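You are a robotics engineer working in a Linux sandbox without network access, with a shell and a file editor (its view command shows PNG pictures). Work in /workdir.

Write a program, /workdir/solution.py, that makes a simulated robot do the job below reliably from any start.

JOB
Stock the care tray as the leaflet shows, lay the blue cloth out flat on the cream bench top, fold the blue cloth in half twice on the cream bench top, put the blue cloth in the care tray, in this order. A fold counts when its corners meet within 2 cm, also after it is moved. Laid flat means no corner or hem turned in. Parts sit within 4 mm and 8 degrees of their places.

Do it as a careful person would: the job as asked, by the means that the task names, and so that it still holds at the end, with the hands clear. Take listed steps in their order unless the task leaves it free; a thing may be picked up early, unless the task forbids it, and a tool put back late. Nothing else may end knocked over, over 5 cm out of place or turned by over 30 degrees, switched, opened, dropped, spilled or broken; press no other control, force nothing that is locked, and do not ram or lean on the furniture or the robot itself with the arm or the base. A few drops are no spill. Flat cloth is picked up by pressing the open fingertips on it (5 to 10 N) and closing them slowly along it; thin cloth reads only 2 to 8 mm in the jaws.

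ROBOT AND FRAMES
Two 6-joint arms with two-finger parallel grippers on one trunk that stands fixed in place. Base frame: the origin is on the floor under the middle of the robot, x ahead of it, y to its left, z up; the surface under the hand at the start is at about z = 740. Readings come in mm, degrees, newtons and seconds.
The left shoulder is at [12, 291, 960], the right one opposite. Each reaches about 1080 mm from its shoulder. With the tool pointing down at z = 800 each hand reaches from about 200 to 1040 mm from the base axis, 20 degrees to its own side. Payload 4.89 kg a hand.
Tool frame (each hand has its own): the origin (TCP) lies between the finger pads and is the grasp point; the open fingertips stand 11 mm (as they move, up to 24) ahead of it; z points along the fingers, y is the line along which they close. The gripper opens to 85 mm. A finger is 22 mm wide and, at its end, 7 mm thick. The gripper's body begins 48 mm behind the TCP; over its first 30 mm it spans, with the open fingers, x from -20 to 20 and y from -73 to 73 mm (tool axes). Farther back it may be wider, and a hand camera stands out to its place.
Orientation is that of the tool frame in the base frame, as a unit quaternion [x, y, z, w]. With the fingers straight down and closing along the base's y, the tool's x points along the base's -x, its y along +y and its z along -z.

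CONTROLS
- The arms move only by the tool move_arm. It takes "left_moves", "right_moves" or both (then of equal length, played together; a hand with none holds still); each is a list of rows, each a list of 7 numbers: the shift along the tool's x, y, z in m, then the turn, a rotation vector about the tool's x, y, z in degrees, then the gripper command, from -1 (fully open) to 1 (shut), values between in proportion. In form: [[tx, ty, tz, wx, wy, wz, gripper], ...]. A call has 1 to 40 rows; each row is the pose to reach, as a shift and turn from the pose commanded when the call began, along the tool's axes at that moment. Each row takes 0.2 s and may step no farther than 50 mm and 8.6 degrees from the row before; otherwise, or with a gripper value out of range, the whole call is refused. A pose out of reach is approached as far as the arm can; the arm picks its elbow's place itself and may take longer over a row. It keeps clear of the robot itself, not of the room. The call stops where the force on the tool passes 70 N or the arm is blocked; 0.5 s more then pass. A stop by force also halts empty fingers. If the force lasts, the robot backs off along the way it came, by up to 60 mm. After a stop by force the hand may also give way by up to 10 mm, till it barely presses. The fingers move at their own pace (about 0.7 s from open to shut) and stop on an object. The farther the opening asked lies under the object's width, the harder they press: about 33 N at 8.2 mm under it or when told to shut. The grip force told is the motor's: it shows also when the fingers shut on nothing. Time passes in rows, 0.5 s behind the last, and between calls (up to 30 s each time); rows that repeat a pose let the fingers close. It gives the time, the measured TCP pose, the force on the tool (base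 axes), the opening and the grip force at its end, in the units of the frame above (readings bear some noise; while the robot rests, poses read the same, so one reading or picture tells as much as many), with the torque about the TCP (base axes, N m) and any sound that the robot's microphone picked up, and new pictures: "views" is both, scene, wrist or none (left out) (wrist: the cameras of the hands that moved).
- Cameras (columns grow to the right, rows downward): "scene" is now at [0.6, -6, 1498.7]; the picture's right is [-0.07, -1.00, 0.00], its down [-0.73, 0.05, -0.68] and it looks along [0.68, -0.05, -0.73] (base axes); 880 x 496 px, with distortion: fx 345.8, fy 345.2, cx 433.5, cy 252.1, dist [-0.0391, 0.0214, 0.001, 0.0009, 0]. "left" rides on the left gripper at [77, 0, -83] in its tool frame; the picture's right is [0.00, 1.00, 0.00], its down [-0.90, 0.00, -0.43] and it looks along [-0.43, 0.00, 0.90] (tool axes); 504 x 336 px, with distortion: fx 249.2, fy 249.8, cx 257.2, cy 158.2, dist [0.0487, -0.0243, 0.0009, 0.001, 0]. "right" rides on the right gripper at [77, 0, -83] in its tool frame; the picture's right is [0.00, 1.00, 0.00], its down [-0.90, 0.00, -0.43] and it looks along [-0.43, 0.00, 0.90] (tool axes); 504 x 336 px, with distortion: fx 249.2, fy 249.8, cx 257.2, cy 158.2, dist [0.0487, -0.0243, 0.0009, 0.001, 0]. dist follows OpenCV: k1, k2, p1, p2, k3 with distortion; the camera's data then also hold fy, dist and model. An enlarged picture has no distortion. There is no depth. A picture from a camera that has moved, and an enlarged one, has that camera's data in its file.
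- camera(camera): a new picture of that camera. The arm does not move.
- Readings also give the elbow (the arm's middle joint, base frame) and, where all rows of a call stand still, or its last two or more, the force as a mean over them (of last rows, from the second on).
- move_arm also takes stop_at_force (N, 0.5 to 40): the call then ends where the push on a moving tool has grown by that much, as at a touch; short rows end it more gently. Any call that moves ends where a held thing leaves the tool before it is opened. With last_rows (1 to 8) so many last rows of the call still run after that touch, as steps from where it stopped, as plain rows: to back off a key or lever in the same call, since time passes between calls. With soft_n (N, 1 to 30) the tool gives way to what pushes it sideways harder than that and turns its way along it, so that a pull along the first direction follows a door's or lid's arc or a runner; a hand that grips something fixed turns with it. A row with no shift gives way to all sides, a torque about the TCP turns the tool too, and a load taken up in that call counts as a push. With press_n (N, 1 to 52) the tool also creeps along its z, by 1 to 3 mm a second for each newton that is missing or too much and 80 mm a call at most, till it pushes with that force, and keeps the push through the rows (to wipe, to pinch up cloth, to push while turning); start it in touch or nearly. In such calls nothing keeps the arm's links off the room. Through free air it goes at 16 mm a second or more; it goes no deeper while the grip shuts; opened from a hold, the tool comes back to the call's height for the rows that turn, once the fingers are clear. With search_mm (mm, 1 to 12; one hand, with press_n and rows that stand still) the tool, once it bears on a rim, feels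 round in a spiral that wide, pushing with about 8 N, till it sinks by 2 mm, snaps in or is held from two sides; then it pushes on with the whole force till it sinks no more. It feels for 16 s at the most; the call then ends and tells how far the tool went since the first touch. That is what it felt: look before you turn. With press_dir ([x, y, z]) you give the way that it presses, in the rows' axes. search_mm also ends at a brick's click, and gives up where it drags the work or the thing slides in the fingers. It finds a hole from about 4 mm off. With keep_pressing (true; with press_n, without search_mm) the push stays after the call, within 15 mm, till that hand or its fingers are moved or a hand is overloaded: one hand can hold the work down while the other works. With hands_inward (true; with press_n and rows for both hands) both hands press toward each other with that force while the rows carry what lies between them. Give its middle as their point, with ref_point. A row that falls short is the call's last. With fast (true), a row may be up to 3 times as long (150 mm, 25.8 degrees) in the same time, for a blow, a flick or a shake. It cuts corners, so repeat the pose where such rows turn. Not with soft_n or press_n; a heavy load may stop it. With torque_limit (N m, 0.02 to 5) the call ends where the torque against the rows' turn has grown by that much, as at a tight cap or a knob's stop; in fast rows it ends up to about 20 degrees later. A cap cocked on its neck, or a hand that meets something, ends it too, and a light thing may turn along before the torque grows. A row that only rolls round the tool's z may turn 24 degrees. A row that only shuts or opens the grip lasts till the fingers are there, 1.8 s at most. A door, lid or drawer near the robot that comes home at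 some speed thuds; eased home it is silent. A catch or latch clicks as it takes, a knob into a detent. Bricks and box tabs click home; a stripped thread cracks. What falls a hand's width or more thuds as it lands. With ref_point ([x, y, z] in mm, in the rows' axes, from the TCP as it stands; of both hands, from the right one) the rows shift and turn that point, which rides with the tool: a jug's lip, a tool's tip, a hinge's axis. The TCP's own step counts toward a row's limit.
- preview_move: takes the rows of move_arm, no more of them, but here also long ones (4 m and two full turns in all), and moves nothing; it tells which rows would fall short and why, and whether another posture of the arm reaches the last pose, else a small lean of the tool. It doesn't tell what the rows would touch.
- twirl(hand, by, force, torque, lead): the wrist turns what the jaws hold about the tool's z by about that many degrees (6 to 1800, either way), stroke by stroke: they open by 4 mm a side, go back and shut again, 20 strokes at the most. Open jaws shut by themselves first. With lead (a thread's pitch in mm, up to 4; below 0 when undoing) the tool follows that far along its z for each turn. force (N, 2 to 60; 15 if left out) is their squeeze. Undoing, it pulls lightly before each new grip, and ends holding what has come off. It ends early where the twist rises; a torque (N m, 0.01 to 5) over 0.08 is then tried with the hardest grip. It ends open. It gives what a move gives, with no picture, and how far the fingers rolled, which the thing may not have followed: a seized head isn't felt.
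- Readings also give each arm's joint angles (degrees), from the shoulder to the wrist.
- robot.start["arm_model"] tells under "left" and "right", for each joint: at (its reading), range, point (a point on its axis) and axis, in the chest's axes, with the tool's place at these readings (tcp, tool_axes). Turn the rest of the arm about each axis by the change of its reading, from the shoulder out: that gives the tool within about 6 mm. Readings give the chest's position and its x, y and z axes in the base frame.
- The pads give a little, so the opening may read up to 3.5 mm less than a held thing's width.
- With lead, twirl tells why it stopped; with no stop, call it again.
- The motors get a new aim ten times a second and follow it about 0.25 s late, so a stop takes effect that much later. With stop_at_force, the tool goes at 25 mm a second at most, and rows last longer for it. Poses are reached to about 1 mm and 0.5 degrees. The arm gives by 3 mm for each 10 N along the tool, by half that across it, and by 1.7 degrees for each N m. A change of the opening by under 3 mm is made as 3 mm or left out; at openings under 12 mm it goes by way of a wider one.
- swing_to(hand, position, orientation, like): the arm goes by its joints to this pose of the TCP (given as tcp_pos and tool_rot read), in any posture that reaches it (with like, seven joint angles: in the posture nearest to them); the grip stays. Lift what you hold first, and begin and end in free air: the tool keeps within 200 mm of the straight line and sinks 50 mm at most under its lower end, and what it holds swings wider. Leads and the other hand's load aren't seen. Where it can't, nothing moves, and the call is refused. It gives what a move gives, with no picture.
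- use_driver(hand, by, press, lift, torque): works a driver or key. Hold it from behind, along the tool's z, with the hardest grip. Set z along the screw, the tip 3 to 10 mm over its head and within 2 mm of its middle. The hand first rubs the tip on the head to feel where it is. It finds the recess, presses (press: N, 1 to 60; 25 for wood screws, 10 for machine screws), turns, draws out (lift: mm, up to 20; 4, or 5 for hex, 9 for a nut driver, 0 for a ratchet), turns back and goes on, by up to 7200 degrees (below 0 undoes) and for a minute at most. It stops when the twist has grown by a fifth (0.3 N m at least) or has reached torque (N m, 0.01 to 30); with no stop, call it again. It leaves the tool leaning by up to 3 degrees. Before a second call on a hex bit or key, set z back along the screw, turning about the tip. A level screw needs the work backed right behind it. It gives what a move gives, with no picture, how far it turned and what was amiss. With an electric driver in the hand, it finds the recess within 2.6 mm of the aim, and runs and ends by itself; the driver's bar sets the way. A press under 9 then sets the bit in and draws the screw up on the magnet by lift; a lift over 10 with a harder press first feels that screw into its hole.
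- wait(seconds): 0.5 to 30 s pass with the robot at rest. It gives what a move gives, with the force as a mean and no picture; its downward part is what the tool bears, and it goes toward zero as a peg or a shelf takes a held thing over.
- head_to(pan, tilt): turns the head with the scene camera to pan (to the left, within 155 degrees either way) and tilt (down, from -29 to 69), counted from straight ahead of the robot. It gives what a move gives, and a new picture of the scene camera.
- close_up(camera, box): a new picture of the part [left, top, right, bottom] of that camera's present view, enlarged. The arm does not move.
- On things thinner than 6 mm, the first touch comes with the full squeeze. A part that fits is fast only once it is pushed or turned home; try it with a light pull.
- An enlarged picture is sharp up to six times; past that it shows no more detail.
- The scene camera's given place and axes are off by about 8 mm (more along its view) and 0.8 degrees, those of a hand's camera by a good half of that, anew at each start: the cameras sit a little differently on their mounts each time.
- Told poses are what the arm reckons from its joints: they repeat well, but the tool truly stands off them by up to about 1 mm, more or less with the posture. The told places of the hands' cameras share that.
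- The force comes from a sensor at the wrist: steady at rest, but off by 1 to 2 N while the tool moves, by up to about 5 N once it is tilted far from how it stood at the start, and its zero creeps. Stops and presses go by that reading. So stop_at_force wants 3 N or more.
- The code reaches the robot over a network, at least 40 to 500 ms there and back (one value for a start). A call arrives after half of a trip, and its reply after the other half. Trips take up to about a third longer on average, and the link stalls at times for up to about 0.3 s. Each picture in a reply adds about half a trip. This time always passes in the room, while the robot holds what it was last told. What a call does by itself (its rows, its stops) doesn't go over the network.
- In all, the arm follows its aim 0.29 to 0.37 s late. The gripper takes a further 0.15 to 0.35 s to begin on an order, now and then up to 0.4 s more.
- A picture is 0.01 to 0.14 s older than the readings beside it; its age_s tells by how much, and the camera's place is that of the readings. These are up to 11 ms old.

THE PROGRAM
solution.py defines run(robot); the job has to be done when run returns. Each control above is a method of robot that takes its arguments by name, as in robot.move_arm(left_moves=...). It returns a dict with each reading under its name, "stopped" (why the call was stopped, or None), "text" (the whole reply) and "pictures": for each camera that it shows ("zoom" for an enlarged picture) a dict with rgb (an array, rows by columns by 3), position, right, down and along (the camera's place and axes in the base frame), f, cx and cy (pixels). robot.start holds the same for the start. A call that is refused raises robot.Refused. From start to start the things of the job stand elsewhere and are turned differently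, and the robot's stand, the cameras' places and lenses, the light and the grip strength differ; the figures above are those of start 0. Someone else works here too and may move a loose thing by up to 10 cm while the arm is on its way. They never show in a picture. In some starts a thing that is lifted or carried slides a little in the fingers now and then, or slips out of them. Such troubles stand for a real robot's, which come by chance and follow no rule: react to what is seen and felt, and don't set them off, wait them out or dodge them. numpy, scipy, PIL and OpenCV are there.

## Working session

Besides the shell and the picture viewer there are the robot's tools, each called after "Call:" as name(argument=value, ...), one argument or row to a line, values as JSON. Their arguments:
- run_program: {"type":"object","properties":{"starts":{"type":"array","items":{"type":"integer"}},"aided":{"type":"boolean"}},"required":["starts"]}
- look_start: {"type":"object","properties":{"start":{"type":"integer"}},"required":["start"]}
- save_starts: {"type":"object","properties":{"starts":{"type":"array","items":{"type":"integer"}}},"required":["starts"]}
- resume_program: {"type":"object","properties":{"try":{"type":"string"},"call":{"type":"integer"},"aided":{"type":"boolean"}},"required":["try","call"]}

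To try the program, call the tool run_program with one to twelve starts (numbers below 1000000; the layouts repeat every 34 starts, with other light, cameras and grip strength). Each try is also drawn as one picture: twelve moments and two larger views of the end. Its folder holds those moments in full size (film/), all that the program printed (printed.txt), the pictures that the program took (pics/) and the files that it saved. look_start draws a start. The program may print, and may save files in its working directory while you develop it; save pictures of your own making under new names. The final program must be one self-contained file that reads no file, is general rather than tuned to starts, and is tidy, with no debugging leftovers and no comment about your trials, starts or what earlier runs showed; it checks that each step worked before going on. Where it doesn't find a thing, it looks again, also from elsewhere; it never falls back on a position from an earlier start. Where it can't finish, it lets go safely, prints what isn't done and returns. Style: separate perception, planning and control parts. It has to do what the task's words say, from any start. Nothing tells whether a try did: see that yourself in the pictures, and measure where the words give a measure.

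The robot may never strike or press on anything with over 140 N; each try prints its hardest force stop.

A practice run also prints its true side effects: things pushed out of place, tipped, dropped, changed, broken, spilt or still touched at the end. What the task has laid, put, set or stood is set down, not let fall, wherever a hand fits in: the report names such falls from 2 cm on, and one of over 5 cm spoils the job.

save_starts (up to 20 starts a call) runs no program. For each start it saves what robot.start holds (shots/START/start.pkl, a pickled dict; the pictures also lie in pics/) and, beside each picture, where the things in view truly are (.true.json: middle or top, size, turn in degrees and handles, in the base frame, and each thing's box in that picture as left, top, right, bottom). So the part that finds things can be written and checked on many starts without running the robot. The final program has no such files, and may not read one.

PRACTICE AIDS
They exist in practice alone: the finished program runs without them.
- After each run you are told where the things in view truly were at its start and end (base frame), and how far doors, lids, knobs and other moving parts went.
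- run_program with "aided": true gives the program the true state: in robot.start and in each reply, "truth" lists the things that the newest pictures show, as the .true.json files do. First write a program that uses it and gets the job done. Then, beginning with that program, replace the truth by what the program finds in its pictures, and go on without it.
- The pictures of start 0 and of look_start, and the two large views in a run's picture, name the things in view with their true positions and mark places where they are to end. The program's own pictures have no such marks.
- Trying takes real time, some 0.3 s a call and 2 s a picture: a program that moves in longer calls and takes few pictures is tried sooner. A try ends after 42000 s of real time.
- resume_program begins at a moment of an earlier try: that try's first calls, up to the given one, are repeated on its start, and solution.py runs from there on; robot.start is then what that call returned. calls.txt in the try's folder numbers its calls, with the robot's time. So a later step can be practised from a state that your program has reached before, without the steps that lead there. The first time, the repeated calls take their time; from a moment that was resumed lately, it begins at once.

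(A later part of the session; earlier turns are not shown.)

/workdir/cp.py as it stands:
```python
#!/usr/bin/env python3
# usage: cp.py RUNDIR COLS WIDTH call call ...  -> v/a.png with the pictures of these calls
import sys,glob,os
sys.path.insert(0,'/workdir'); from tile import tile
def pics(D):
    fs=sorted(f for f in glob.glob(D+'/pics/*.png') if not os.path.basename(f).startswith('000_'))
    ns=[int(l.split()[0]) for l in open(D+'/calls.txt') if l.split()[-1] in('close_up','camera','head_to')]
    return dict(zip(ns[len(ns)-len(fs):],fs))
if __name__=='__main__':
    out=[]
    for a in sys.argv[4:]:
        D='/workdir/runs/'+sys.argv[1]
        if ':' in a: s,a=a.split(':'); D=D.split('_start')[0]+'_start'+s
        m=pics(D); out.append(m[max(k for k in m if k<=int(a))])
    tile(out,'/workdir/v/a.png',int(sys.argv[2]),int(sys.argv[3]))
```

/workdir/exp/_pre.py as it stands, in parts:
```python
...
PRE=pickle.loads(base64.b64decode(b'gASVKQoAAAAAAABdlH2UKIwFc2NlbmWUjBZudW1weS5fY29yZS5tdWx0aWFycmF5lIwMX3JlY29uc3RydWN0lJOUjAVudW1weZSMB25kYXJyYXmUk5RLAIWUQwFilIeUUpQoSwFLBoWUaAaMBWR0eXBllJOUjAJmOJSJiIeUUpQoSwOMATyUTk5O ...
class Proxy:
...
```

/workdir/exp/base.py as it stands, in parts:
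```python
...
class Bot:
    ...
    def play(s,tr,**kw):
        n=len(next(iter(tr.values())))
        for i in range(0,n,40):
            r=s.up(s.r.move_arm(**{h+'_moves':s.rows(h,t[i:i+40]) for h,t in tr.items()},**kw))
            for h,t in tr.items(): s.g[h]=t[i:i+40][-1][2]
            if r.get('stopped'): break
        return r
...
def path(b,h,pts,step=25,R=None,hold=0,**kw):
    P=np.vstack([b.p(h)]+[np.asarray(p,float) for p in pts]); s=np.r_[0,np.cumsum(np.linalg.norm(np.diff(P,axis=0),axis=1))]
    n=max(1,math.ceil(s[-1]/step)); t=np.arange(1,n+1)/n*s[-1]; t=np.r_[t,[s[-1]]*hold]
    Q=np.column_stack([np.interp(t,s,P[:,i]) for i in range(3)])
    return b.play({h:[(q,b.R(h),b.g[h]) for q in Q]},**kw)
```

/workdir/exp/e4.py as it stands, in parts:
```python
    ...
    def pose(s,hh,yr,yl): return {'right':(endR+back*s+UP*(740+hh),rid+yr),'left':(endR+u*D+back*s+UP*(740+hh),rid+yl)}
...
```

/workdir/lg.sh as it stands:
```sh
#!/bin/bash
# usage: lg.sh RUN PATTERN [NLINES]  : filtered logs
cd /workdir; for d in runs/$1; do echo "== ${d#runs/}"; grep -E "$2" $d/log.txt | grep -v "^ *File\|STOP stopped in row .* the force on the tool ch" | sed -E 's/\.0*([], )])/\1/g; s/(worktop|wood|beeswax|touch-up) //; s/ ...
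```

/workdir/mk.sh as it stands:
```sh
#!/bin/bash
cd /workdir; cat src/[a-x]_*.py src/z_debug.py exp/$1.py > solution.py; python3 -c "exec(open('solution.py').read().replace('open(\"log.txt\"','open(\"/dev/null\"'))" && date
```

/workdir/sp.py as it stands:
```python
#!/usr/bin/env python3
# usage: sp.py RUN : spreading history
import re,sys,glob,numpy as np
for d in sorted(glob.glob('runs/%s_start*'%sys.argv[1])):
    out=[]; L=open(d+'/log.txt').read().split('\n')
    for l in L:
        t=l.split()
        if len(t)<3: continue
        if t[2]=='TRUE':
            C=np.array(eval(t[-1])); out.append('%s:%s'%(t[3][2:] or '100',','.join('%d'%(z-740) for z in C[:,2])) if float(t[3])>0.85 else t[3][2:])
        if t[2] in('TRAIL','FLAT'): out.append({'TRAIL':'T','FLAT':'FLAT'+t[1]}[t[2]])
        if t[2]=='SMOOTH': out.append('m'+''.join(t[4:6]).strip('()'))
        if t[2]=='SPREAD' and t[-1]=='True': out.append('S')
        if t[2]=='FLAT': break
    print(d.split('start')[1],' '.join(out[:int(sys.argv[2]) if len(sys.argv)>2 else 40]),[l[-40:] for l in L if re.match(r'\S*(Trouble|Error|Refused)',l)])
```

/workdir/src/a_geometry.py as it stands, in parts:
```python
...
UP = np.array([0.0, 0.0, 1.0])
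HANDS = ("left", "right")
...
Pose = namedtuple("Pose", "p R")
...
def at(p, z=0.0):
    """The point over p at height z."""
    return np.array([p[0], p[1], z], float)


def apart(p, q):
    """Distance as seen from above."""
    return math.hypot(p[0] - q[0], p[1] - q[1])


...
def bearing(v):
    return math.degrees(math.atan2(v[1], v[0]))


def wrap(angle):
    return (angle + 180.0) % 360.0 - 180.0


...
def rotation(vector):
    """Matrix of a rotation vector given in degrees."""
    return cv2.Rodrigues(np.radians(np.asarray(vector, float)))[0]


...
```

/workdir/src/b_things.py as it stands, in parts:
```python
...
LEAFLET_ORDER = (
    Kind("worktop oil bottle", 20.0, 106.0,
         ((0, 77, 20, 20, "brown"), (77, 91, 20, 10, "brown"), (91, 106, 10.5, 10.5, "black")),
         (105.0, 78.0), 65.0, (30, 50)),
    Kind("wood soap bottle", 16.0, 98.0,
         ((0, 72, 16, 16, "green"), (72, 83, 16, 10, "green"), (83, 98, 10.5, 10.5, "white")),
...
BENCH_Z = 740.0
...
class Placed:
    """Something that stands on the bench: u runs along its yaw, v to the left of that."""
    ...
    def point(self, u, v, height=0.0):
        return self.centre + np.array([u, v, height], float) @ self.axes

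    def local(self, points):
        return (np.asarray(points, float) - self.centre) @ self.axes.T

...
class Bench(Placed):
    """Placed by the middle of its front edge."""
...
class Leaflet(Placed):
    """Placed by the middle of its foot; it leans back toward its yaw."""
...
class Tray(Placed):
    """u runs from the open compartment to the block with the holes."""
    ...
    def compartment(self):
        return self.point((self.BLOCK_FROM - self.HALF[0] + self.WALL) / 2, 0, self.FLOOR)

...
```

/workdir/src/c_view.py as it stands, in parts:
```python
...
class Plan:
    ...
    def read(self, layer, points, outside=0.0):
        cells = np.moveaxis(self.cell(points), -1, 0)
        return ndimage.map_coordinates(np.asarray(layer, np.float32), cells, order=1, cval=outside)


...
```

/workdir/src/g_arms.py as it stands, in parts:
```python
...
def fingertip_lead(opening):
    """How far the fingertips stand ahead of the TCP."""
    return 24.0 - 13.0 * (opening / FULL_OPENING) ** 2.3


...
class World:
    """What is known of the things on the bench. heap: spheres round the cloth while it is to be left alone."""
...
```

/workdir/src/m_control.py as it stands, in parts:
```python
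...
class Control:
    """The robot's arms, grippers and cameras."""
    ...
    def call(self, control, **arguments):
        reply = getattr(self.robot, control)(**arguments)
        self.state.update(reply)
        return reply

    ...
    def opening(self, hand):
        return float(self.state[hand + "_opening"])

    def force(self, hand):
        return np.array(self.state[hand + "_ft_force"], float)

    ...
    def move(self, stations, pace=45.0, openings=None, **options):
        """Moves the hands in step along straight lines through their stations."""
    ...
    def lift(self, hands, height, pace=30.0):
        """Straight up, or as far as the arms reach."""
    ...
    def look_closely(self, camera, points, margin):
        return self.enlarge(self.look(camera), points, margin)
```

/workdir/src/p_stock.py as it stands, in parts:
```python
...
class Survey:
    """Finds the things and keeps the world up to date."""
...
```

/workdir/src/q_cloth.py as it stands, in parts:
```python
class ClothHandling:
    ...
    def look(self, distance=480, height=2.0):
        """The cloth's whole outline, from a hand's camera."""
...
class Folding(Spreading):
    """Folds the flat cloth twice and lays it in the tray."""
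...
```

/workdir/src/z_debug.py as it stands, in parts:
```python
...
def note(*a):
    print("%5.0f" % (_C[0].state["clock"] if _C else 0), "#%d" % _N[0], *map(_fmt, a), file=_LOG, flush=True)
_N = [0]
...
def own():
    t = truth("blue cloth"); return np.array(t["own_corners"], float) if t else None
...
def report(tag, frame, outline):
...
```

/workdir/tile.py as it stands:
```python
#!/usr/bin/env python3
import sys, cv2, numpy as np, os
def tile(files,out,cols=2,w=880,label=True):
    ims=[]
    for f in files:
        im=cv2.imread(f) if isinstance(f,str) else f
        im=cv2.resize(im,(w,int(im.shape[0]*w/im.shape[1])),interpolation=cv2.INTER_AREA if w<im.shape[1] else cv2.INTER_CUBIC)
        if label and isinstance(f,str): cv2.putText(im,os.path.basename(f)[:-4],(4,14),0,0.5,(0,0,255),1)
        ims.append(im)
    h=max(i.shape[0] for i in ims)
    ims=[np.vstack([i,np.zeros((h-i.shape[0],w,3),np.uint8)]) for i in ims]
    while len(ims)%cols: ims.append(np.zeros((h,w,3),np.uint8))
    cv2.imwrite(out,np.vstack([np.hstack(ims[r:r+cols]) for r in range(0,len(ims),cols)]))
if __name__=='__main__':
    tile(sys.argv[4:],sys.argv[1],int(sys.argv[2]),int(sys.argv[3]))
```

```bash
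cd /workdir && W=200 ./lg.sh '056_start*' 'scooped' | cut -c1-220; ./sp.py 056_start16 | cut -c1-200 | tail -30; cat sh.py zc.py tp.sh
```

```text
== 056_start12
== 056_start13
690 #381 scooped (0/26 0/26) [[-14,28,14],[273,28,1],[271,315,5],[-14,314,22]]
787 #426 scooped (-10/26 0/26) [[-8,33,25],[-9,26,10],[278,44,1],[272,33,7]]
883 #471 scooped (-10/26 0/26) [[-13,16,19],[-16,31,26],[-7,24,10],[-17,29,17]]
== 056_start14
538 #336 scooped (10/40 0/40) [[-12,332,14],[-11,42,15],[271,37,4],[277,327,1]]
631 #384 scooped (-10/40 0/40) [[275,36,2],[-10,44,16],[-7,45,12],[277,44,1]]
715 #429 scooped (-10/40 -0/40) [[-12,57,14],[-15,53,16],[-11,61,23],[-5,55,9]]
== 056_start15
== 056_start16
== 056_start17
== 056_start18
551 #352 scooped (40/40 10/40) [[-4,317,21],[270,313,1],[273,24,5],[-11,30,12]]
646 #400 scooped (10/46 20/26) [[277,36,1],[278,43,1],[-12,42,16],[-8,48,23]]
730 #445 scooped (10/52 10/33) [[-14,38,12],[-6,40,8],[-12,43,17],[-9,37,11]]
== 056_start19
== 056_start20
== 056_start21
688 #390 scooped (-0/26 10/26) [[-8,45,16],[272,45,5],[278,338,1],[-16,334,11]]
779 #435 scooped (-0/26 10/26) [[-8,35,19],[-10,37,13],[277,26,1],[275,31,7]]
868 #477 scooped (-10/26 -0/26) [[-16,45,13],[-14,53,17],[-11,43,11],[-9,42,11]]
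== 056_start22
630 #377 scooped (40/40 10/33) [[-13,343,14],[277,338,2],[270,47,2],[-12,54,9]]
721 #422 scooped (10/52 20/26) [[274,34,9],[277,34,1],[-15,44,11],[-12,45,21]]
834 #467 scooped (10/46 10/33) [[-19,33,15],[-19,33,14],[-16,32,19],[-16,30,14]]
== 056_start23
#!/usr/bin/env python3
# usage: sh.py RUN STARTS(comma) SLICE COLS WIDTH [crop]
import sys,glob,numpy as np,cv2
from tile import tile
n=int(sys.argv[4]); fs=[]; c=int(sys.argv[6]) if len(sys.argv)>6 else 0
for s in sys.argv[2].split(','):
    f=eval('sorted(glob.glob("runs/%s_start%s/cl_*.png"))[%s]'%(sys.argv[1],s,sys.argv[3])); ims=[cv2.imread(x) for x in f]
    if c: ims=[np.ascontiguousarray(i[c:-c,c:-c]) for i in ims]
    if ims: cv2.putText(ims[0],'S'+s,(4,ims[0].shape[0]-10),0,1.3,(0,160,0),3)
    fs+=ims+[np.zeros((480,480,3),np.uint8)]*(-len(f)%n)
tile(fs,'v/a.png',n,int(sys.argv[5]),label=False)
#!/usr/bin/env python3
# usage: zc.py COLS RUN:CALL:CORNER ... : crops round a true corner in the picture of that call
import sys,json,re,numpy as np,cv2
sys.path.insert(0,'/workdir'); from tile import tile; from cp import pics
out=[]
for a in sys.argv[2:]:
    r,c,k=a.split(':'); m=pics('runs/'+r); f=m[max(x for x in m if x<=int(c))]; J=json.load(open(f[:-4]+'.json')); im=cv2.imread(f)
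    L=[l for l in open('runs/%s/log.txt'%r) if ' TRUE ' in l]; last=int(open('runs/%s/calls.txt'%r).read().strip().split('\n')[-1].split()[0])
    n=max(int(x) for l in open('runs/%s/log.txt'%r) for x in re.findall(r'^ *\d+ #(\d+)',l))
    l=min(L,key=lambda l:abs(int(l.split()[1][1:])+last-n-int(c))); C=np.array(eval(l.split()[-1]))
    for i in k:
        d=C[int(i)]-J['position']; z=d@J['along']; u=J['cx']+J['f']*(d@J['right'])/z; v=J['cy']+J['f']*(d@J['down'])/z; h=60*J['f']/z
        M=np.array([[150/h,0,150-u*150/h],[0,150/h,150-v*150/h]]); o=cv2.warpAffine(im,M,(300,300),flags=cv2.INTER_CUBIC)
        o=(o*1.4).clip(0,255).astype(np.uint8); cv2.circle(o,(150,150),3,(0,0,255),1); cv2.putText(o,'%s %s c%s z%.0f'%(r.split('start')[1],c,i,C[int(i),2]-740),(3,14),0,0.5,(0,0,255),1); out.append(o)
tile(out,'v/a.png',int(sys.argv[1]),300)
#!/bin/bash
# usage: tp.sh COLS WIDTH RUN... : tiles pictures named in PIC lines and plan views
cd /workdir; rm -f v/a.png; python3 - "$@" <<'P'
import sys,glob,re; sys.path.insert(0,'/workdir')
from cp import pics; from tile import tile
out=[]
for r in sys.argv[3:]:
  for D in sorted(glob.glob('runs/'+r+'*')):
    m=pics(D); L=open(D+'/log.txt').read().split('\n'); last=int(open(D+'/calls.txt').read().strip().split('\n')[-1].split()[0])
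    n=max(int(x) for l in L for x in re.findall(r'^ *\d+ #(\d+)',l)); base=last-n; k=0
    for l in L:
        t=l.split()
        if len(t)>3 and t[2]=='PIC': out.append(m[max(c for c in m if c<=int(t[3])+base)])
        if len(t)>3 and t[2]=='TRUE':
            k+=1
            if k>1: out.append(D+'/cl_%02d.png'%k)
tile(out,'v/a.png',int(sys.argv[1]),int(sys.argv[2]))
P
```

```bash
cd /workdir && python3 - <<'E'
import sys,cv2,glob; sys.path.insert(0,'.')
from cp import pics; from tile import tile
out=[]
for s,cs in ((13,(476,479,485)),(21,(482,485,491)),(22,(472,475,481))):
    m=pics('runs/056_start%d'%s)
    for c in cs:
        f=m[max(x for x in m if x<=c)]; out.append((cv2.imread(f)*1.3).clip(0,255).astype('uint8'))
tile(out,'v/a.png',3,520)
E
sed -n '470,490p' runs/056_start13/calls.txt | cut -c1-150
```

```text
470 883.2 s move_arm
471 883.6 s camera
472 887.7 s move_arm
473 888.1 s camera
474 895.0 s move_arm
475 895.4 s camera
476 895.9 s close_up
477 899.8 s move_arm
478 900.2 s camera
479 900.7 s close_up
480 902.2 s move_arm
481 905.0 s move_arm
482 909.0 s move_arm
483 912.0 s move_arm
484 912.3 s camera
485 912.9 s close_up
486 916.5 s move_arm
```

View /workdir/v/a.png

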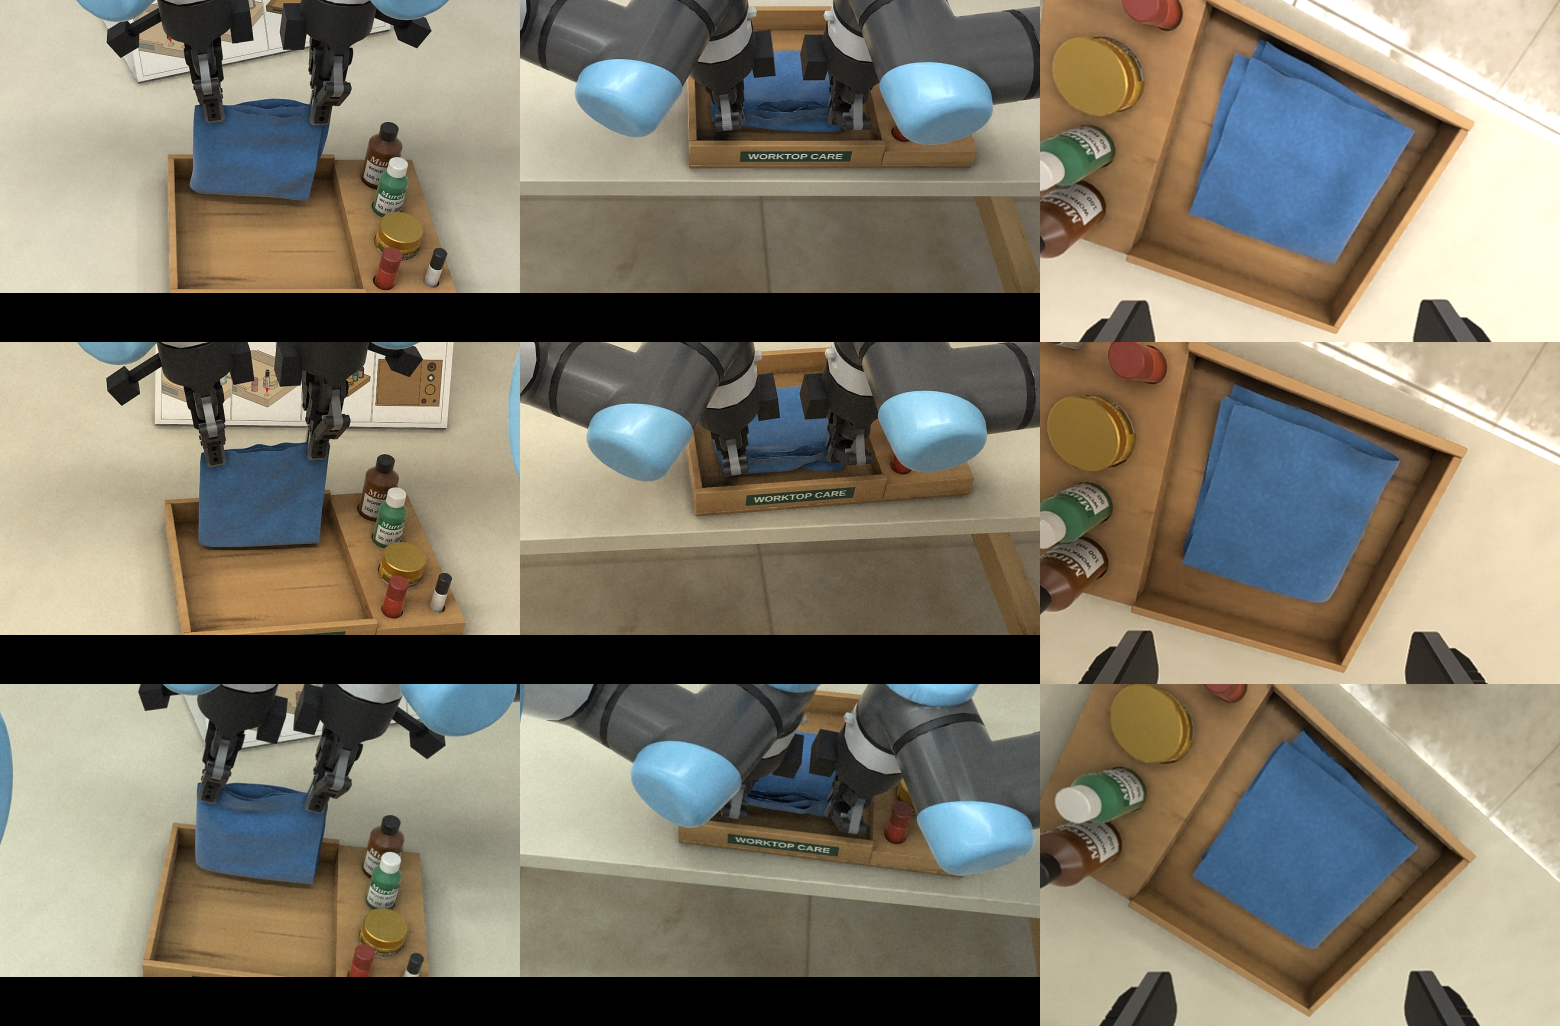

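```bash
cd /workdir && cat > exp/s1.py <<'E'
def run(robot):
    try:
        T = robot.head_to(pan=-5, tilt=48)["truth"]
        c = [t for t in T if t["name"] == "care tray" and "centre" in t][0]
        (mounts, refs, pl), st, stocked = min(PRE, key=lambda e: apart(e[0][2][1][0], c["centre"]) * 0.1 + abs(wrap(e[0][2][1][1] - c["yaw"])))
        world = World(); control = Control(Proxy(robot, {**robot.start, **st}), world); survey = Survey(control); _N[0] = 1
        control.mounts, survey.references = mounts, refs
        world.bench, world.tray, world.leaflet = Bench(*pl[0]), Tray(at(c["centre"], BENCH_Z), c["yaw"]), Leaflet(*pl[2]); world.stocked = list(LEAFLET_ORDER)
        control.call("wait", seconds=0.5); control.asked = dict.fromkeys(HANDS, 0.0)
        P = {h: control.pose(h) for h in HANDS}; tips = {h: P[h].p + 24 * P[h].R[:, 2] for h in HANDS}
        mid = (tips["left"] + tips["right"]) / 2; F = Placed(world.tray.compartment(), bearing(tips["left"] - tips["right"]) - 90); v = F.local(mid)[1]
        def poses(u, h, tilt, opening=0.0):
            R = rotation(F.axes[1] * (tilt - 90))
            return {k: Pose(F.point(u, v, h + (7 + opening / 2) * abs(math.cos(math.radians(tilt)))) + R @ (P[k].p - mid + (24 - fingertip_lead(opening)) * P[k].R[:, 2]), R @ P[k].R) for k in HANDS}
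        def go(rows, pace=14, opening=0.0):
            L = [poses(*r, opening) for r in rows]; return control.move({k: [p[k] for p in L] for k in HANDS}, pace)
        def log(tag, pic=False):
            m = (control.pose("left").p + control.pose("right").p) / 2
            control.look_closely("scene", m - UP * 30, 120) if pic else control.look("scene")
            if own() is None: control.look("left")
            note("PIC" if pic else "LOG", _N[0], tag, own() is not None and F.local(own()).round(), [control.opening(h) for h in HANDS])
        note(F.local(mid)); log("hang")
        script(control, poses, go, log)
        f = Folding(control, survey); f.near = at(world.tray.compartment(), BENCH_Z); report("stow", F, f.look(330, 10)); note("at", F.local(own()).round())
    except Exception:
        note(traceback.format_exc())
def script(control, poses, go, log):
    go([(88, 190, 90), (88, 134, 90), (66, 112, 86), (30, 84, 78)]); log("touch", True)
    go([(-5, 50, 72), (-32, 12, 72)]); log("low", True)
    go([(-52, 8, 75)], 7); log("dragged", True)
    control.play({k: [poses(-52 - o / 2, 8, 75, o)[k] for o in (4, 8, 12, 16, 16)] for k in HANDS}, dict.fromkeys(HANDS, (16, 16, 16, 16, 16))); log("opened", True)
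    go([(-66, 12, 80), (-76, 22, 90), (-76, 70, 90)], 7, 16); log("left", True)
E
./res.sh s1 056_start13 056_start22 056_start21
```

```text
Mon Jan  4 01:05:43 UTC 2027
```

Call:
resume_program(
  try="056_start13",
  call=476,
  aided=true,
)

```text
start 13: the program ran to its end; ended at 927 s after 22 calls; force stops 0; side effects: none; picture: runs/057_start13/film.png
truly, at the start (base frame, mm): care tray middle [709.0, -177.0, 760.0], turned -90.0 degrees; worktop oil bottle middle [970.0, -208.0, 793.0], turned -32.0 degrees; wood soap bottle middle [912.0, -358.0, 789.0], turned 169.0 degrees; beeswax jar middle [664.0, -490.0, 766.0], turned -114.0 degrees; touch-up stick middle [894.0, -156.0, 775.0], turned 111.0 degrees; touch-up pen middle [868.0, -28.0, 776.0], turned -86.0 degrees; blue cloth middle [813.0, 200.0, 758.0], its own corners [[817.0, 321.0, 741.0], [808.0, 217.0, 741.0], [904.0, 99.0, 749.0], [750.0, 234.0, 741.0]], 26% lying open; cream bench top top [980.0, 0.0, 740.0], turned -90.0 degrees; care tray top [709.0, -131.0, 746.0], turned -90.0 degrees
truly, at the end (base frame, mm): care tray middle [709.0, -177.0, 760.0], turned -90.0 degrees; worktop oil bottle middle [788.0, -281.0, 799.0], turned -88.0 degrees; wood soap bottle middle [735.0, -282.0, 795.0], turned -88.0 degrees; beeswax jar middle [679.0, -282.0, 772.0], turned -88.0 degrees; touch-up stick middle [622.0, -257.0, 781.0], turned 72.0 degrees; touch-up pen middle [623.0, -308.0, 782.0], turned -67.0 degrees; blue cloth middle [701.0, -125.0, 750.0], its own corners [[636.0, -204.0, 751.0], [633.0, -190.0, 761.0], [634.0, -193.0, 747.0], [629.0, -189.0, 751.0]], 26% lying open; cream bench top top [980.0, 0.0, 740.0], turned -90.0 degrees; care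 tray top [709.0, -131.0, 746.0], turned -90.0 degrees
```

```bash
cd /workdir; cat runs/057_start13/log.txt | cut -c1-200; ./tp.sh 3 520 057
```

```text
  899 #2 [55.3,0.,138.4]
  899 #3 LOG 3 hang [[55.,-71.,156.],[56.,-59.,160.],[55.,-63.,148.],[54.,-58.,158.]] (3.10 3.50)
  904 #6 PIC 6 touch [[27.,-71.,103.],[26.,-59.,107.],[28.,-63.,95.],[25.,-58.,105.]] (3.10 3.50)
  907 #9 PIC 9 low [[-37.,-70.,29.],[-38.,-57.,36.],[-36.,-62.,23.],[-39.,-57.,32.]] (3.10 3.80)
  911 #12 PIC 12 dragged [[-56.,-71.,27.],[-57.,-59.,32.],[-55.,-62.,20.],[-58.,-58.,29.]] (3.10 3.80)
  914 #15 PIC 15 opened [[-68.,-71.,22.],[-69.,-59.,27.],[-68.,-61.,17.],[-72.,-56.,24.]] (16.4 16.1)
  918 #18 PIC 18 left [[-72.,-74.,5.],[-76.,-60.,15.],[-74.,-63.,1.],[-80.,-59.,5.]] (16.4 16.1)
  926 #22 TRUE 0.26 [[636.,-204.,751.],[633.,-190.,761.],[634.,-193.,747.],[629.,-189.,751.]]
  926 #22 tray wrong 2
  926 #22 edge 22 [-7.9,-58.9,-0.] 0.44 [0.,0.1]
  926 #22 GAP stow 17 [2,0,3,1] [[2.,-11.,4.],[-5.,4.,4.],[-1.,3.,14.]] sil [148.,147.,157.,152.] [148.,147.,154.,142.] 6.13 0.27
  926 #22 at [[-72.,-74.,5.],[-76.,-60.,15.],[-74.,-63.,1.],[-80.,-59.,5.]]
```

View /workdir/v/a.png

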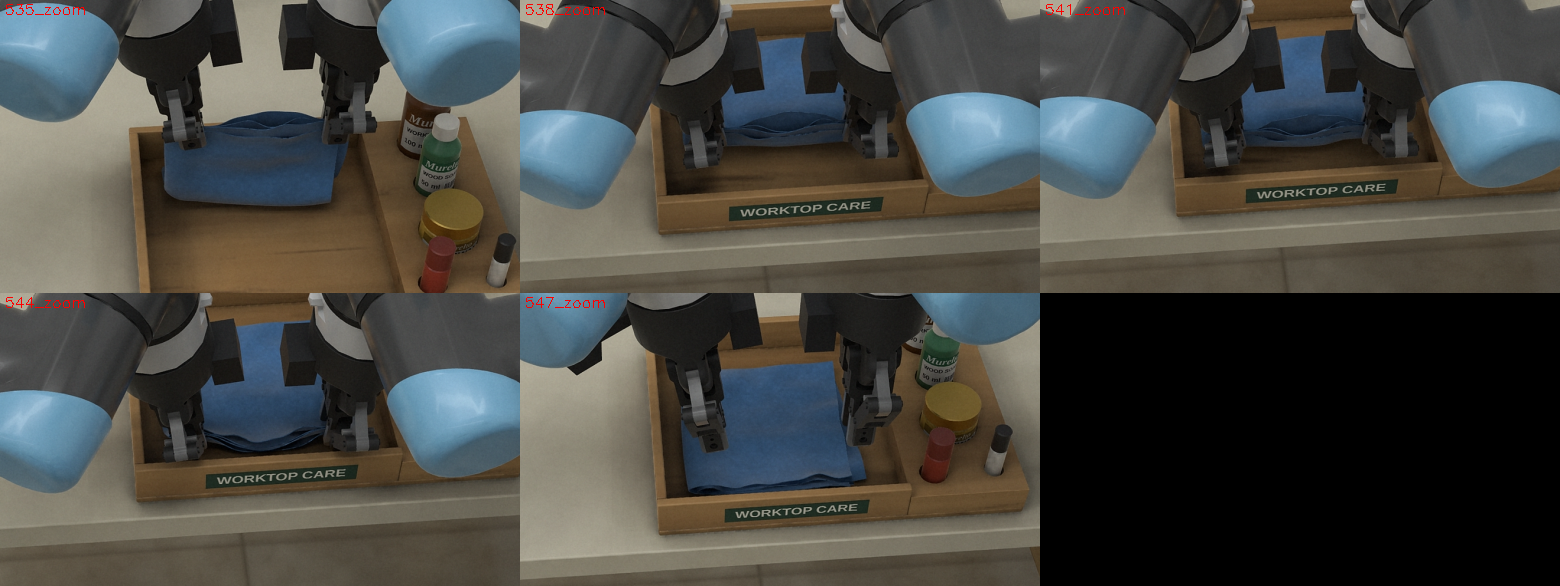

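```bash
cd /workdir && python3 - <<'E'
s=open('exp/s1.py').read(); s=s[:s.index('def script')]+'''def script(control, poses, go, log):
    go([(90, 190, 90), (90, 134, 90), (68, 112, 90), (30, 84, 90), (-5, 50, 90), (-30, 12, 90)])
    go([(-44, 9, 90)], 7); log("dragged")
    control.play({k: [poses(-44 - o / 2, 9, 90, o)[k] for o in (4, 8, 12, 16, 16)] for k in HANDS}, dict.fromkeys(HANDS, (16, 16, 16, 16, 16))); log("opened")
    go([(-58, 15, 90), (-72, 17, 90)], 7, 16); log("swept")
    control.play({k: [control.pose(k)] * 4 for k in HANDS}, press_n=8); log("pressed", True); note([control.pose(k).p[2] - 746 - 23.7 for k in HANDS], [control.force(k) for k in HANDS])
    control.lift(HANDS, 60, 15); log("left", True)
'''
open('exp/s1.py','w').write(s)
E
./res.sh s1 056_start13 056_start22 056_start21
```

```text
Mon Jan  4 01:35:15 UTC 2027
```

Call:
resume_program(
  try="056_start13",
  call=476,
  aided=true,
)

```text
start 13: the program ran to its end; ended at 927 s after 20 calls; force stops 0; side effects: none; picture: runs/058_start13/film.png
truly, at the start (base frame, mm): care tray middle [709.0, -177.0, 760.0], turned -90.0 degrees; worktop oil bottle middle [970.0, -208.0, 793.0], turned -32.0 degrees; wood soap bottle middle [912.0, -358.0, 789.0], turned 169.0 degrees; beeswax jar middle [664.0, -490.0, 766.0], turned -114.0 degrees; touch-up stick middle [894.0, -156.0, 775.0], turned 111.0 degrees; touch-up pen middle [868.0, -28.0, 776.0], turned -86.0 degrees; blue cloth middle [813.0, 200.0, 758.0], its own corners [[817.0, 321.0, 741.0], [808.0, 217.0, 741.0], [904.0, 99.0, 749.0], [750.0, 234.0, 741.0]], 26% lying open; cream bench top top [980.0, 0.0, 740.0], turned -90.0 degrees; care tray top [709.0, -131.0, 746.0], turned -90.0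 degrees
truly, at the end (base frame, mm): care tray middle [709.0, -177.0, 760.0], turned -90.0 degrees; worktop oil bottle middle [788.0, -281.0, 799.0], turned -88.0 degrees; wood soap bottle middle [735.0, -282.0, 795.0], turned -88.0 degrees; beeswax jar middle [679.0, -282.0, 772.0], turned -88.0 degrees; touch-up stick middle [622.0, -257.0, 781.0], turned 72.0 degrees; touch-up pen middle [623.0, -308.0, 782.0], turned -67.0 degrees; blue cloth middle [707.0, -125.0, 750.0], its own corners [[643.0, -203.0, 750.0], [639.0, -191.0, 759.0], [643.0, -192.0, 747.0], [635.0, -189.0, 750.0]], 27% lying open; cream bench top top [980.0, 0.0, 740.0], turned -90.0 degrees; care tray top [709.0, -131.0, 746.0], turned -90.0 degrees
```

```bash
cd /workdir; cat runs/058_start13/log.txt | cut -c1-200; ./tp.sh 3 520 058
```

```text
  899 #2 [55.3,0.,138.4]
  899 #3 LOG 3 hang [[55.,-71.,156.],[56.,-59.,160.],[55.,-63.,148.],[54.,-58.,158.]] (3.10 3.50)
  908 #6 LOG 6 dragged [[-44.,-70.,27.],[-43.,-59.,32.],[-44.,-62.,21.],[-45.,-58.,30.]] (3.10 4.50)
  910 #8 LOG 8 opened [[-59.,-70.,22.],[-58.,-59.,27.],[-58.,-61.,14.],[-60.,-56.,26.]] (16.4 16.4)
  912 #10 LOG 10 swept [[-65.,-73.,5.],[-69.,-60.,14.],[-65.,-62.,1.],[-74.,-59.,6.]] (16.4 16.4)
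  915 #13 PIC 13 pressed [[-65.,-73.,0.],[-70.,-61.,2.],[-65.,-62.,0.],[-75.,-59.,1.]] (16.4 16.4)
  915 #13 (5.10 3.90) ([-0.8,0.2,0.6] [0.3,1.1,0.6])
  918 #16 PIC 16 left [[-65.,-73.,4.],[-69.,-61.,13.],[-65.,-62.,1.],[-74.,-59.,4.]] (16.4 16.4)
  926 #20 TRUE 0.27 [[643.,-203.,750.],[639.,-191.,759.],[643.,-192.,747.],[635.,-189.,750.]]
  926 #20 tray wrong 2
  926 #20 edge 28 [-7.6,-27.6,0.] 0.43 [0.,0.1]
  926 #20 GAP stow 16 [2,0,3,1] [[0.,-11.,3.],[-8.,3.,3.],[-4.,1.,12.]] sil [147.,147.,157.,150.] [147.,148.,154.,143.] 6.48 0.27
  926 #20 at [[-65.,-73.,4.],[-69.,-61.,13.],[-65.,-62.,1.],[-74.,-59.,4.]]
```

```bash
cd /workdir && cat sp.py; ./sp.py 056 | cut -c1-400; ./sh.py 056 16 :18 6 260
```

```text
#!/usr/bin/env python3
# usage: sp.py RUN : spreading history
import re,sys,glob,numpy as np
for d in sorted(glob.glob('runs/%s_start*'%sys.argv[1])):
    out=[]; L=open(d+'/log.txt').read().split('\n')
    for l in L:
        t=l.split()
        if len(t)<3: continue
        if t[2]=='TRUE':
            C=np.array(eval(t[-1])); out.append('%s:%s'%(t[3][2:] or '100',','.join('%d'%(z-740) for z in C[:,2])) if float(t[3])>0.85 else t[3][2:])
        if t[2] in('TRAIL','FLAT'): out.append({'TRAIL':'T','FLAT':'FLAT'+t[1]}[t[2]])
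        if t[2]=='SMOOTH': out.append('m'+''.join(t[4:6]).strip('()'))
        if t[2]=='SPREAD' and t[-1]=='True': out.append('S')
        if t[2]=='FLAT': break
    print(d.split('start')[1],' '.join(out[:int(sys.argv[2]) if len(sys.argv)>2 else 40]),[l[-40:] for l in L if re.match(r'\S*(Trouble|Error|Refused)',l)])
12 19 T 26 T 38 S 66 S 94:1,12,3,2 m21 97:1,11,2,2 m30 98:1,13,2,2 m10 98:1,10,2,2 FLAT#288 ["the hands do not get to the bench's edge"]
13 26 T 35 S 47 S 49 S 76 S 91:2,1,15,6 m30 95:1,1,14,4 m21 97:1,1,8,4 m01 96:1,1,7,4 m30 97:1,1,8,4 FLAT#349 []
14 20 T 38 S 41 S 62 S 93:7,3,8,1 m01 97:5,1,7,1 m32 98:5,1,4,1 FLAT#304 []
15 19 T 50 S 70 S 71 S 69 T 39 S 60 S 82 S 94:22,2,4,13 m03 98:16,2,5,13 m21 98:16,1,4,13 FLAT#331 ["the hands do not get to the bench's edge"]
16 29 S 32 S 35 S 68 S 78 S 80 S 82 m03 91:16,1,1,1 m23 94:17,1,1,1 m10 98:14,1,1,1 m23 96:14,1,1,1 S 92:18,1,1,1 m03 98:16,1,1,-17 m12 98:16,1,1,1 m12 98:16,1,1,1 S 92:18,1,1,1 m32 96:18,1,1,-12 m12 96:17,1,1,6 m12 97:18,1,1,6 m03 98:16,1,1,2 S ['.Trouble: the cloth is not laid out flat']
17 27 T 49 S 60 S 91:8,1,13,1 m10 98:8,1,7,1 m10 97:7,1,9,1 m23 98:7,1,4,1 m03 99:7,1,4,1 FLAT#300 ["the hands do not get to the bench's edge"]
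18 20 T 30 T 32 T 43 S 44 S 89:19,1,10,1 m12 95:18,1,4,2 m03 97:13,1,6,2 m32 96:13,1,6,1 m12 97:13,1,5,1 FLAT#320 []
19 21 T 45 T 47 S 83 m21 87:1,1,1,6 S 76 S 93:1,1,1,3 m23 99:1,1,1,1 m10 99:1,1,1,1 m03 00:1,1,1,1 m23 99:1,1,1,2 FLAT#332 ["the hands do not get to the bench's edge"]
20 20 T 43 S 93:10,1,3,4 m30 98:5,1,3,2 m21 99:6,1,2,2 FLAT#254 ["the hands do not get to the bench's edge"]
21 27 T 50 S 55 S 56 S 34 S 57 S 77 S 93:10,6,1,1 m23 98:10,6,1,1 m10 99:7,5,1,1 FLAT#358 []
22 24 T 39 S 59 S 90:1,2,7,1 m32 96:1,2,5,1 m12 97:1,2,3,1 m32 96:1,2,3,1 S 94:1,5,4,1 m32 96:1,4,3,1 m12 99:1,2,1,1 m03 99:1,2,2,1 FLAT#345 []
23 19 T 38 S 55 S 53 S 93:19,1,1,1 m03 97:13,1,1,1 m12 98:14,1,1,1 m32 98:14,1,1,1 m12 99:14,1,1,1 FLAT#328 ["the hands do not get to the bench's edge"]
```

View /workdir/v/a.png

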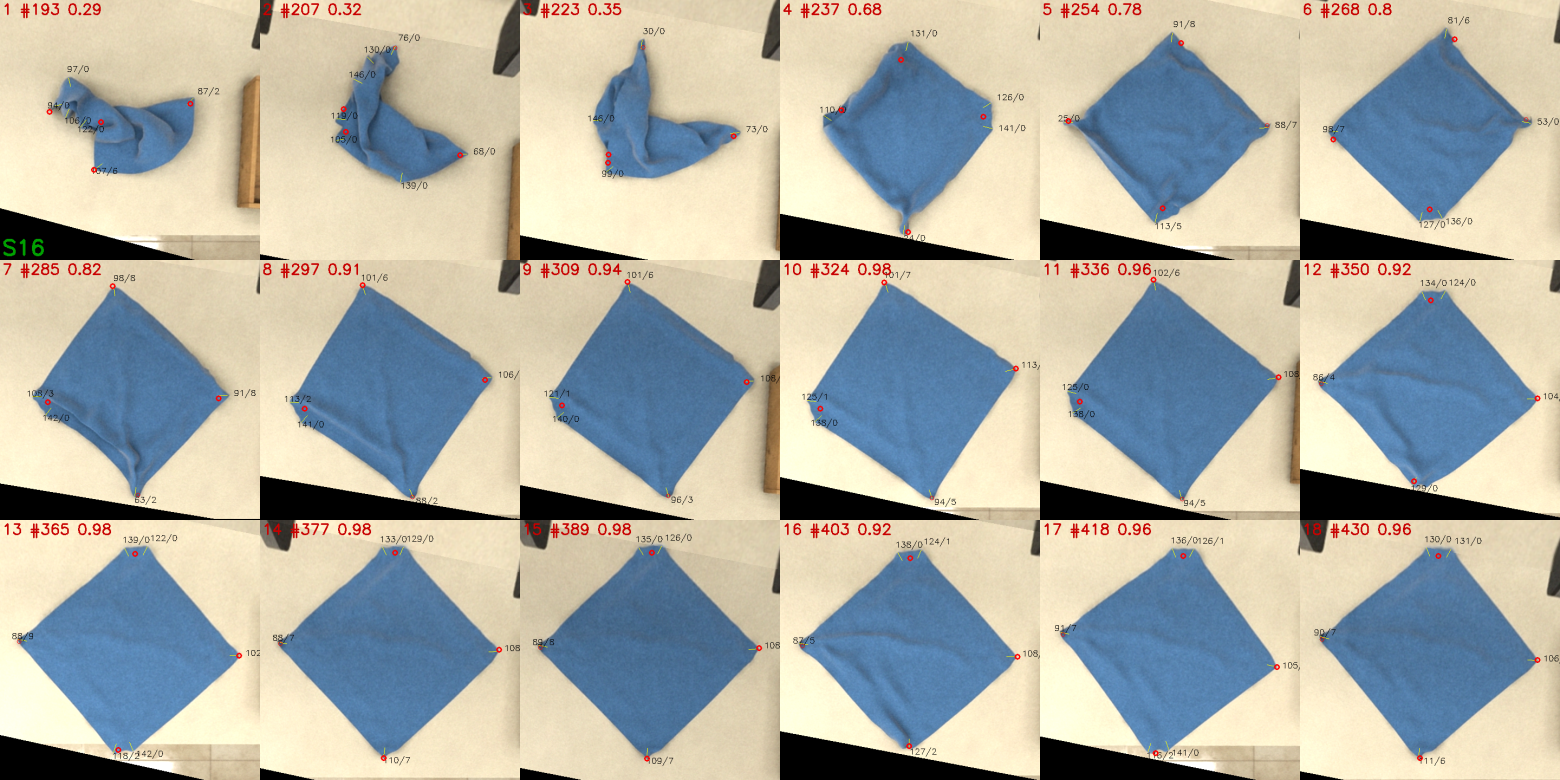

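```bash
cd /workdir && grep -n "^def \|^class " src/d_room.py src/c_view.py; sed -n '/^def spot_tray/,/^def match_holes/p' src/d_room.py; sed -n '/^def border_/,$p' src/d_room.py | head -60; sed -n '/^def refine_bench/,/^def /p' src/d_room.py; grep -h "TRAY ANEW\|agrees [1-9][0-9]" runs/0[3-5]*/log.txt | head -20
```

```text
src/d_room.py:16:def bench_colour(view):
src/d_room.py:23:def bench_colour_in(view, known):
src/d_room.py:32:def shades(rgb, bench):
src/d_room.py:38:def likeness(shade, colour):
src/d_room.py:43:def best_placing(plan, layers, yaws, allowed=None):
src/d_room.py:65:def patch(us, vs):
src/d_room.py:69:def find_bench(view):
src/d_room.py:95:def refine_bench(view, bench, reference, near):
src/d_room.py:112:def find_leaflet(view, bench, reference):
src/d_room.py:133:def spot_tray(view, bench, reference):
src/d_room.py:146:def tray_border(inset, height):
src/d_room.py:153:def tray_unmoved(view, reference, tray):
src/d_room.py:164:def match_border(view, reference, guess):
src/d_room.py:174:def match_holes(view, guess, empty, slack, turn):
src/d_room.py:191:def fit_tray(views, guesses, empty, mounts, cameras=(), known=None):
src/c_view.py:7:class View:
src/c_view.py:72:class Plan:
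src/c_view.py:96:def tones(rgb):
src/c_view.py:100:def find_edges(view, points, outward, reach, brighter_outside=False):
src/c_view.py:118:def robust_step(design, offsets, weights, trust, moved, tolerances):
def spot_tray(view, bench, reference):
    """The tray's rough place, as a wooden oblong; which end holds the block is left open."""
    plan = Plan(bench.point(-40, -BENCH_WIDTH / 2), bench.point(620, BENCH_WIDTH / 2), BENCH_Z + 25, 5.0)
    wood = (likeness(shades(view.colours(plan.points), reference), "wood") > 0.2) * 1.0
    (u, v), step = Tray.HALF, 10
    inside = patch(np.arange(5 - u, u, step), np.arange(5 - v, v, step))
    around = np.vstack([patch((-u - 20, u + 20), np.arange(-v, v, step)),
                        patch(np.arange(-u, u, step), (-v - 25, v + 25))])
    score, place, yaw = best_placing(plan, ((wood, inside), (1 - wood, around)), np.arange(0, 180, 3),
                                     bench.inset(plan.points) > 60)
    return Tray(at(place, BENCH_Z), yaw) if score > 0.7 else None


def tray_border(inset, height):
    """Points round the tray in its own axes."""
    u, v = np.array(Tray.HALF) - inset
    flat = np.vstack([patch((-u, u), np.linspace(-100, 100, 14)), patch(np.linspace(-140, 140, 20), (-v, v))])
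    return np.column_stack([flat, [height] * len(flat)])


def tray_unmoved(view, reference, tray):
    """Whether the view, as far as it goes, shows no bench just inside the tray's border and no wood just outside it."""
    def shown(inset, height, colour):
        points = tray.centre + tray_border(inset, height) @ tray.axes
        return view.shows(points) & (likeness(shades(view.colours(points), reference), colour) > 0.3)

    wrong = (shown(7, 33, "bench") | (shown(-14, 0, "wood") & shown(-14, Tray.RIM, "wood"))).sum()
    if wrong: note("tray wrong", wrong)
    return wrong < 8


def match_border(view, reference, guess):
    """Moves the guess a little so that its border fits the wood in a view from above."""
    plan = Plan.around(guess.centre, 230, BENCH_Z + 36, 1.5)
    wood = (likeness(shades(view.colours(plan.points), reference), "wood") > 0.1) * 1.0
    layers = [(layer, tray_border(inset, 0)[:, :2]) for layer, inset in ((wood, 2), (wood, 5), (1 - wood, -2), (1 - wood, -5))]
    near = np.linalg.norm((plan.points - guess.centre)[..., :2], axis=-1) < 25
    _, place, yaw = best_placing(plan, layers, guess.yaw + np.arange(-6, 6.1, 0.5), near)
    return Tray(at(place, BENCH_Z), yaw)


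def match_holes(view, guess, empty, slack, turn):
def refine_bench(view, bench, reference, near):
    """The bench with its front edge where a close view shows it, round a place; unchanged if it is not seen."""
    across = bench.local(near)[1] + np.arange(-240.0, 241.0, 8)
    points = bench.centre + across[:, None] * bench.axes[1]
    inward = np.tile(bench.axes[0], (len(points), 1))
    pixels, steps = find_edges(view, points, inward, 16, True)
    found = view.onto(pixels, BENCH_Z)
    bare = likeness(shades(view.colours(found + 6 * inward), reference), "bench") > 0.2
    found = found[bare & (steps > 0.02) & view.shows(points)]
    if len(found) < 12:
        return bench
    middle, way = fit_line(found, 1.0)
    way = way * np.sign(way @ bench.axes[1])
    note("edge", len(found), bench.local(middle), bearing(way) - 90 - bench.yaw, np.percentile(abs(np.cross(found - middle, way)[:, 2]), (50, 80)))
    return Bench(middle + way * (way @ (bench.centre - middle)), bearing(way) - 90)


def find_leaflet(view, bench, reference):
  452 #40 agrees 17 251
  529 #343 agrees 17 249
  408 #248 agrees 11 105
  589 #343 agrees 17 242
  605 #413 agrees 18 258
  643 #431 agrees 10 192
  582 #366 agrees 28 202
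  632 #107 agrees 18 170
  594 #91 agrees 15 325
  628 #110 agrees 29 172
  850 #454 agrees 13 157
  376 #244 agrees 15 111
```

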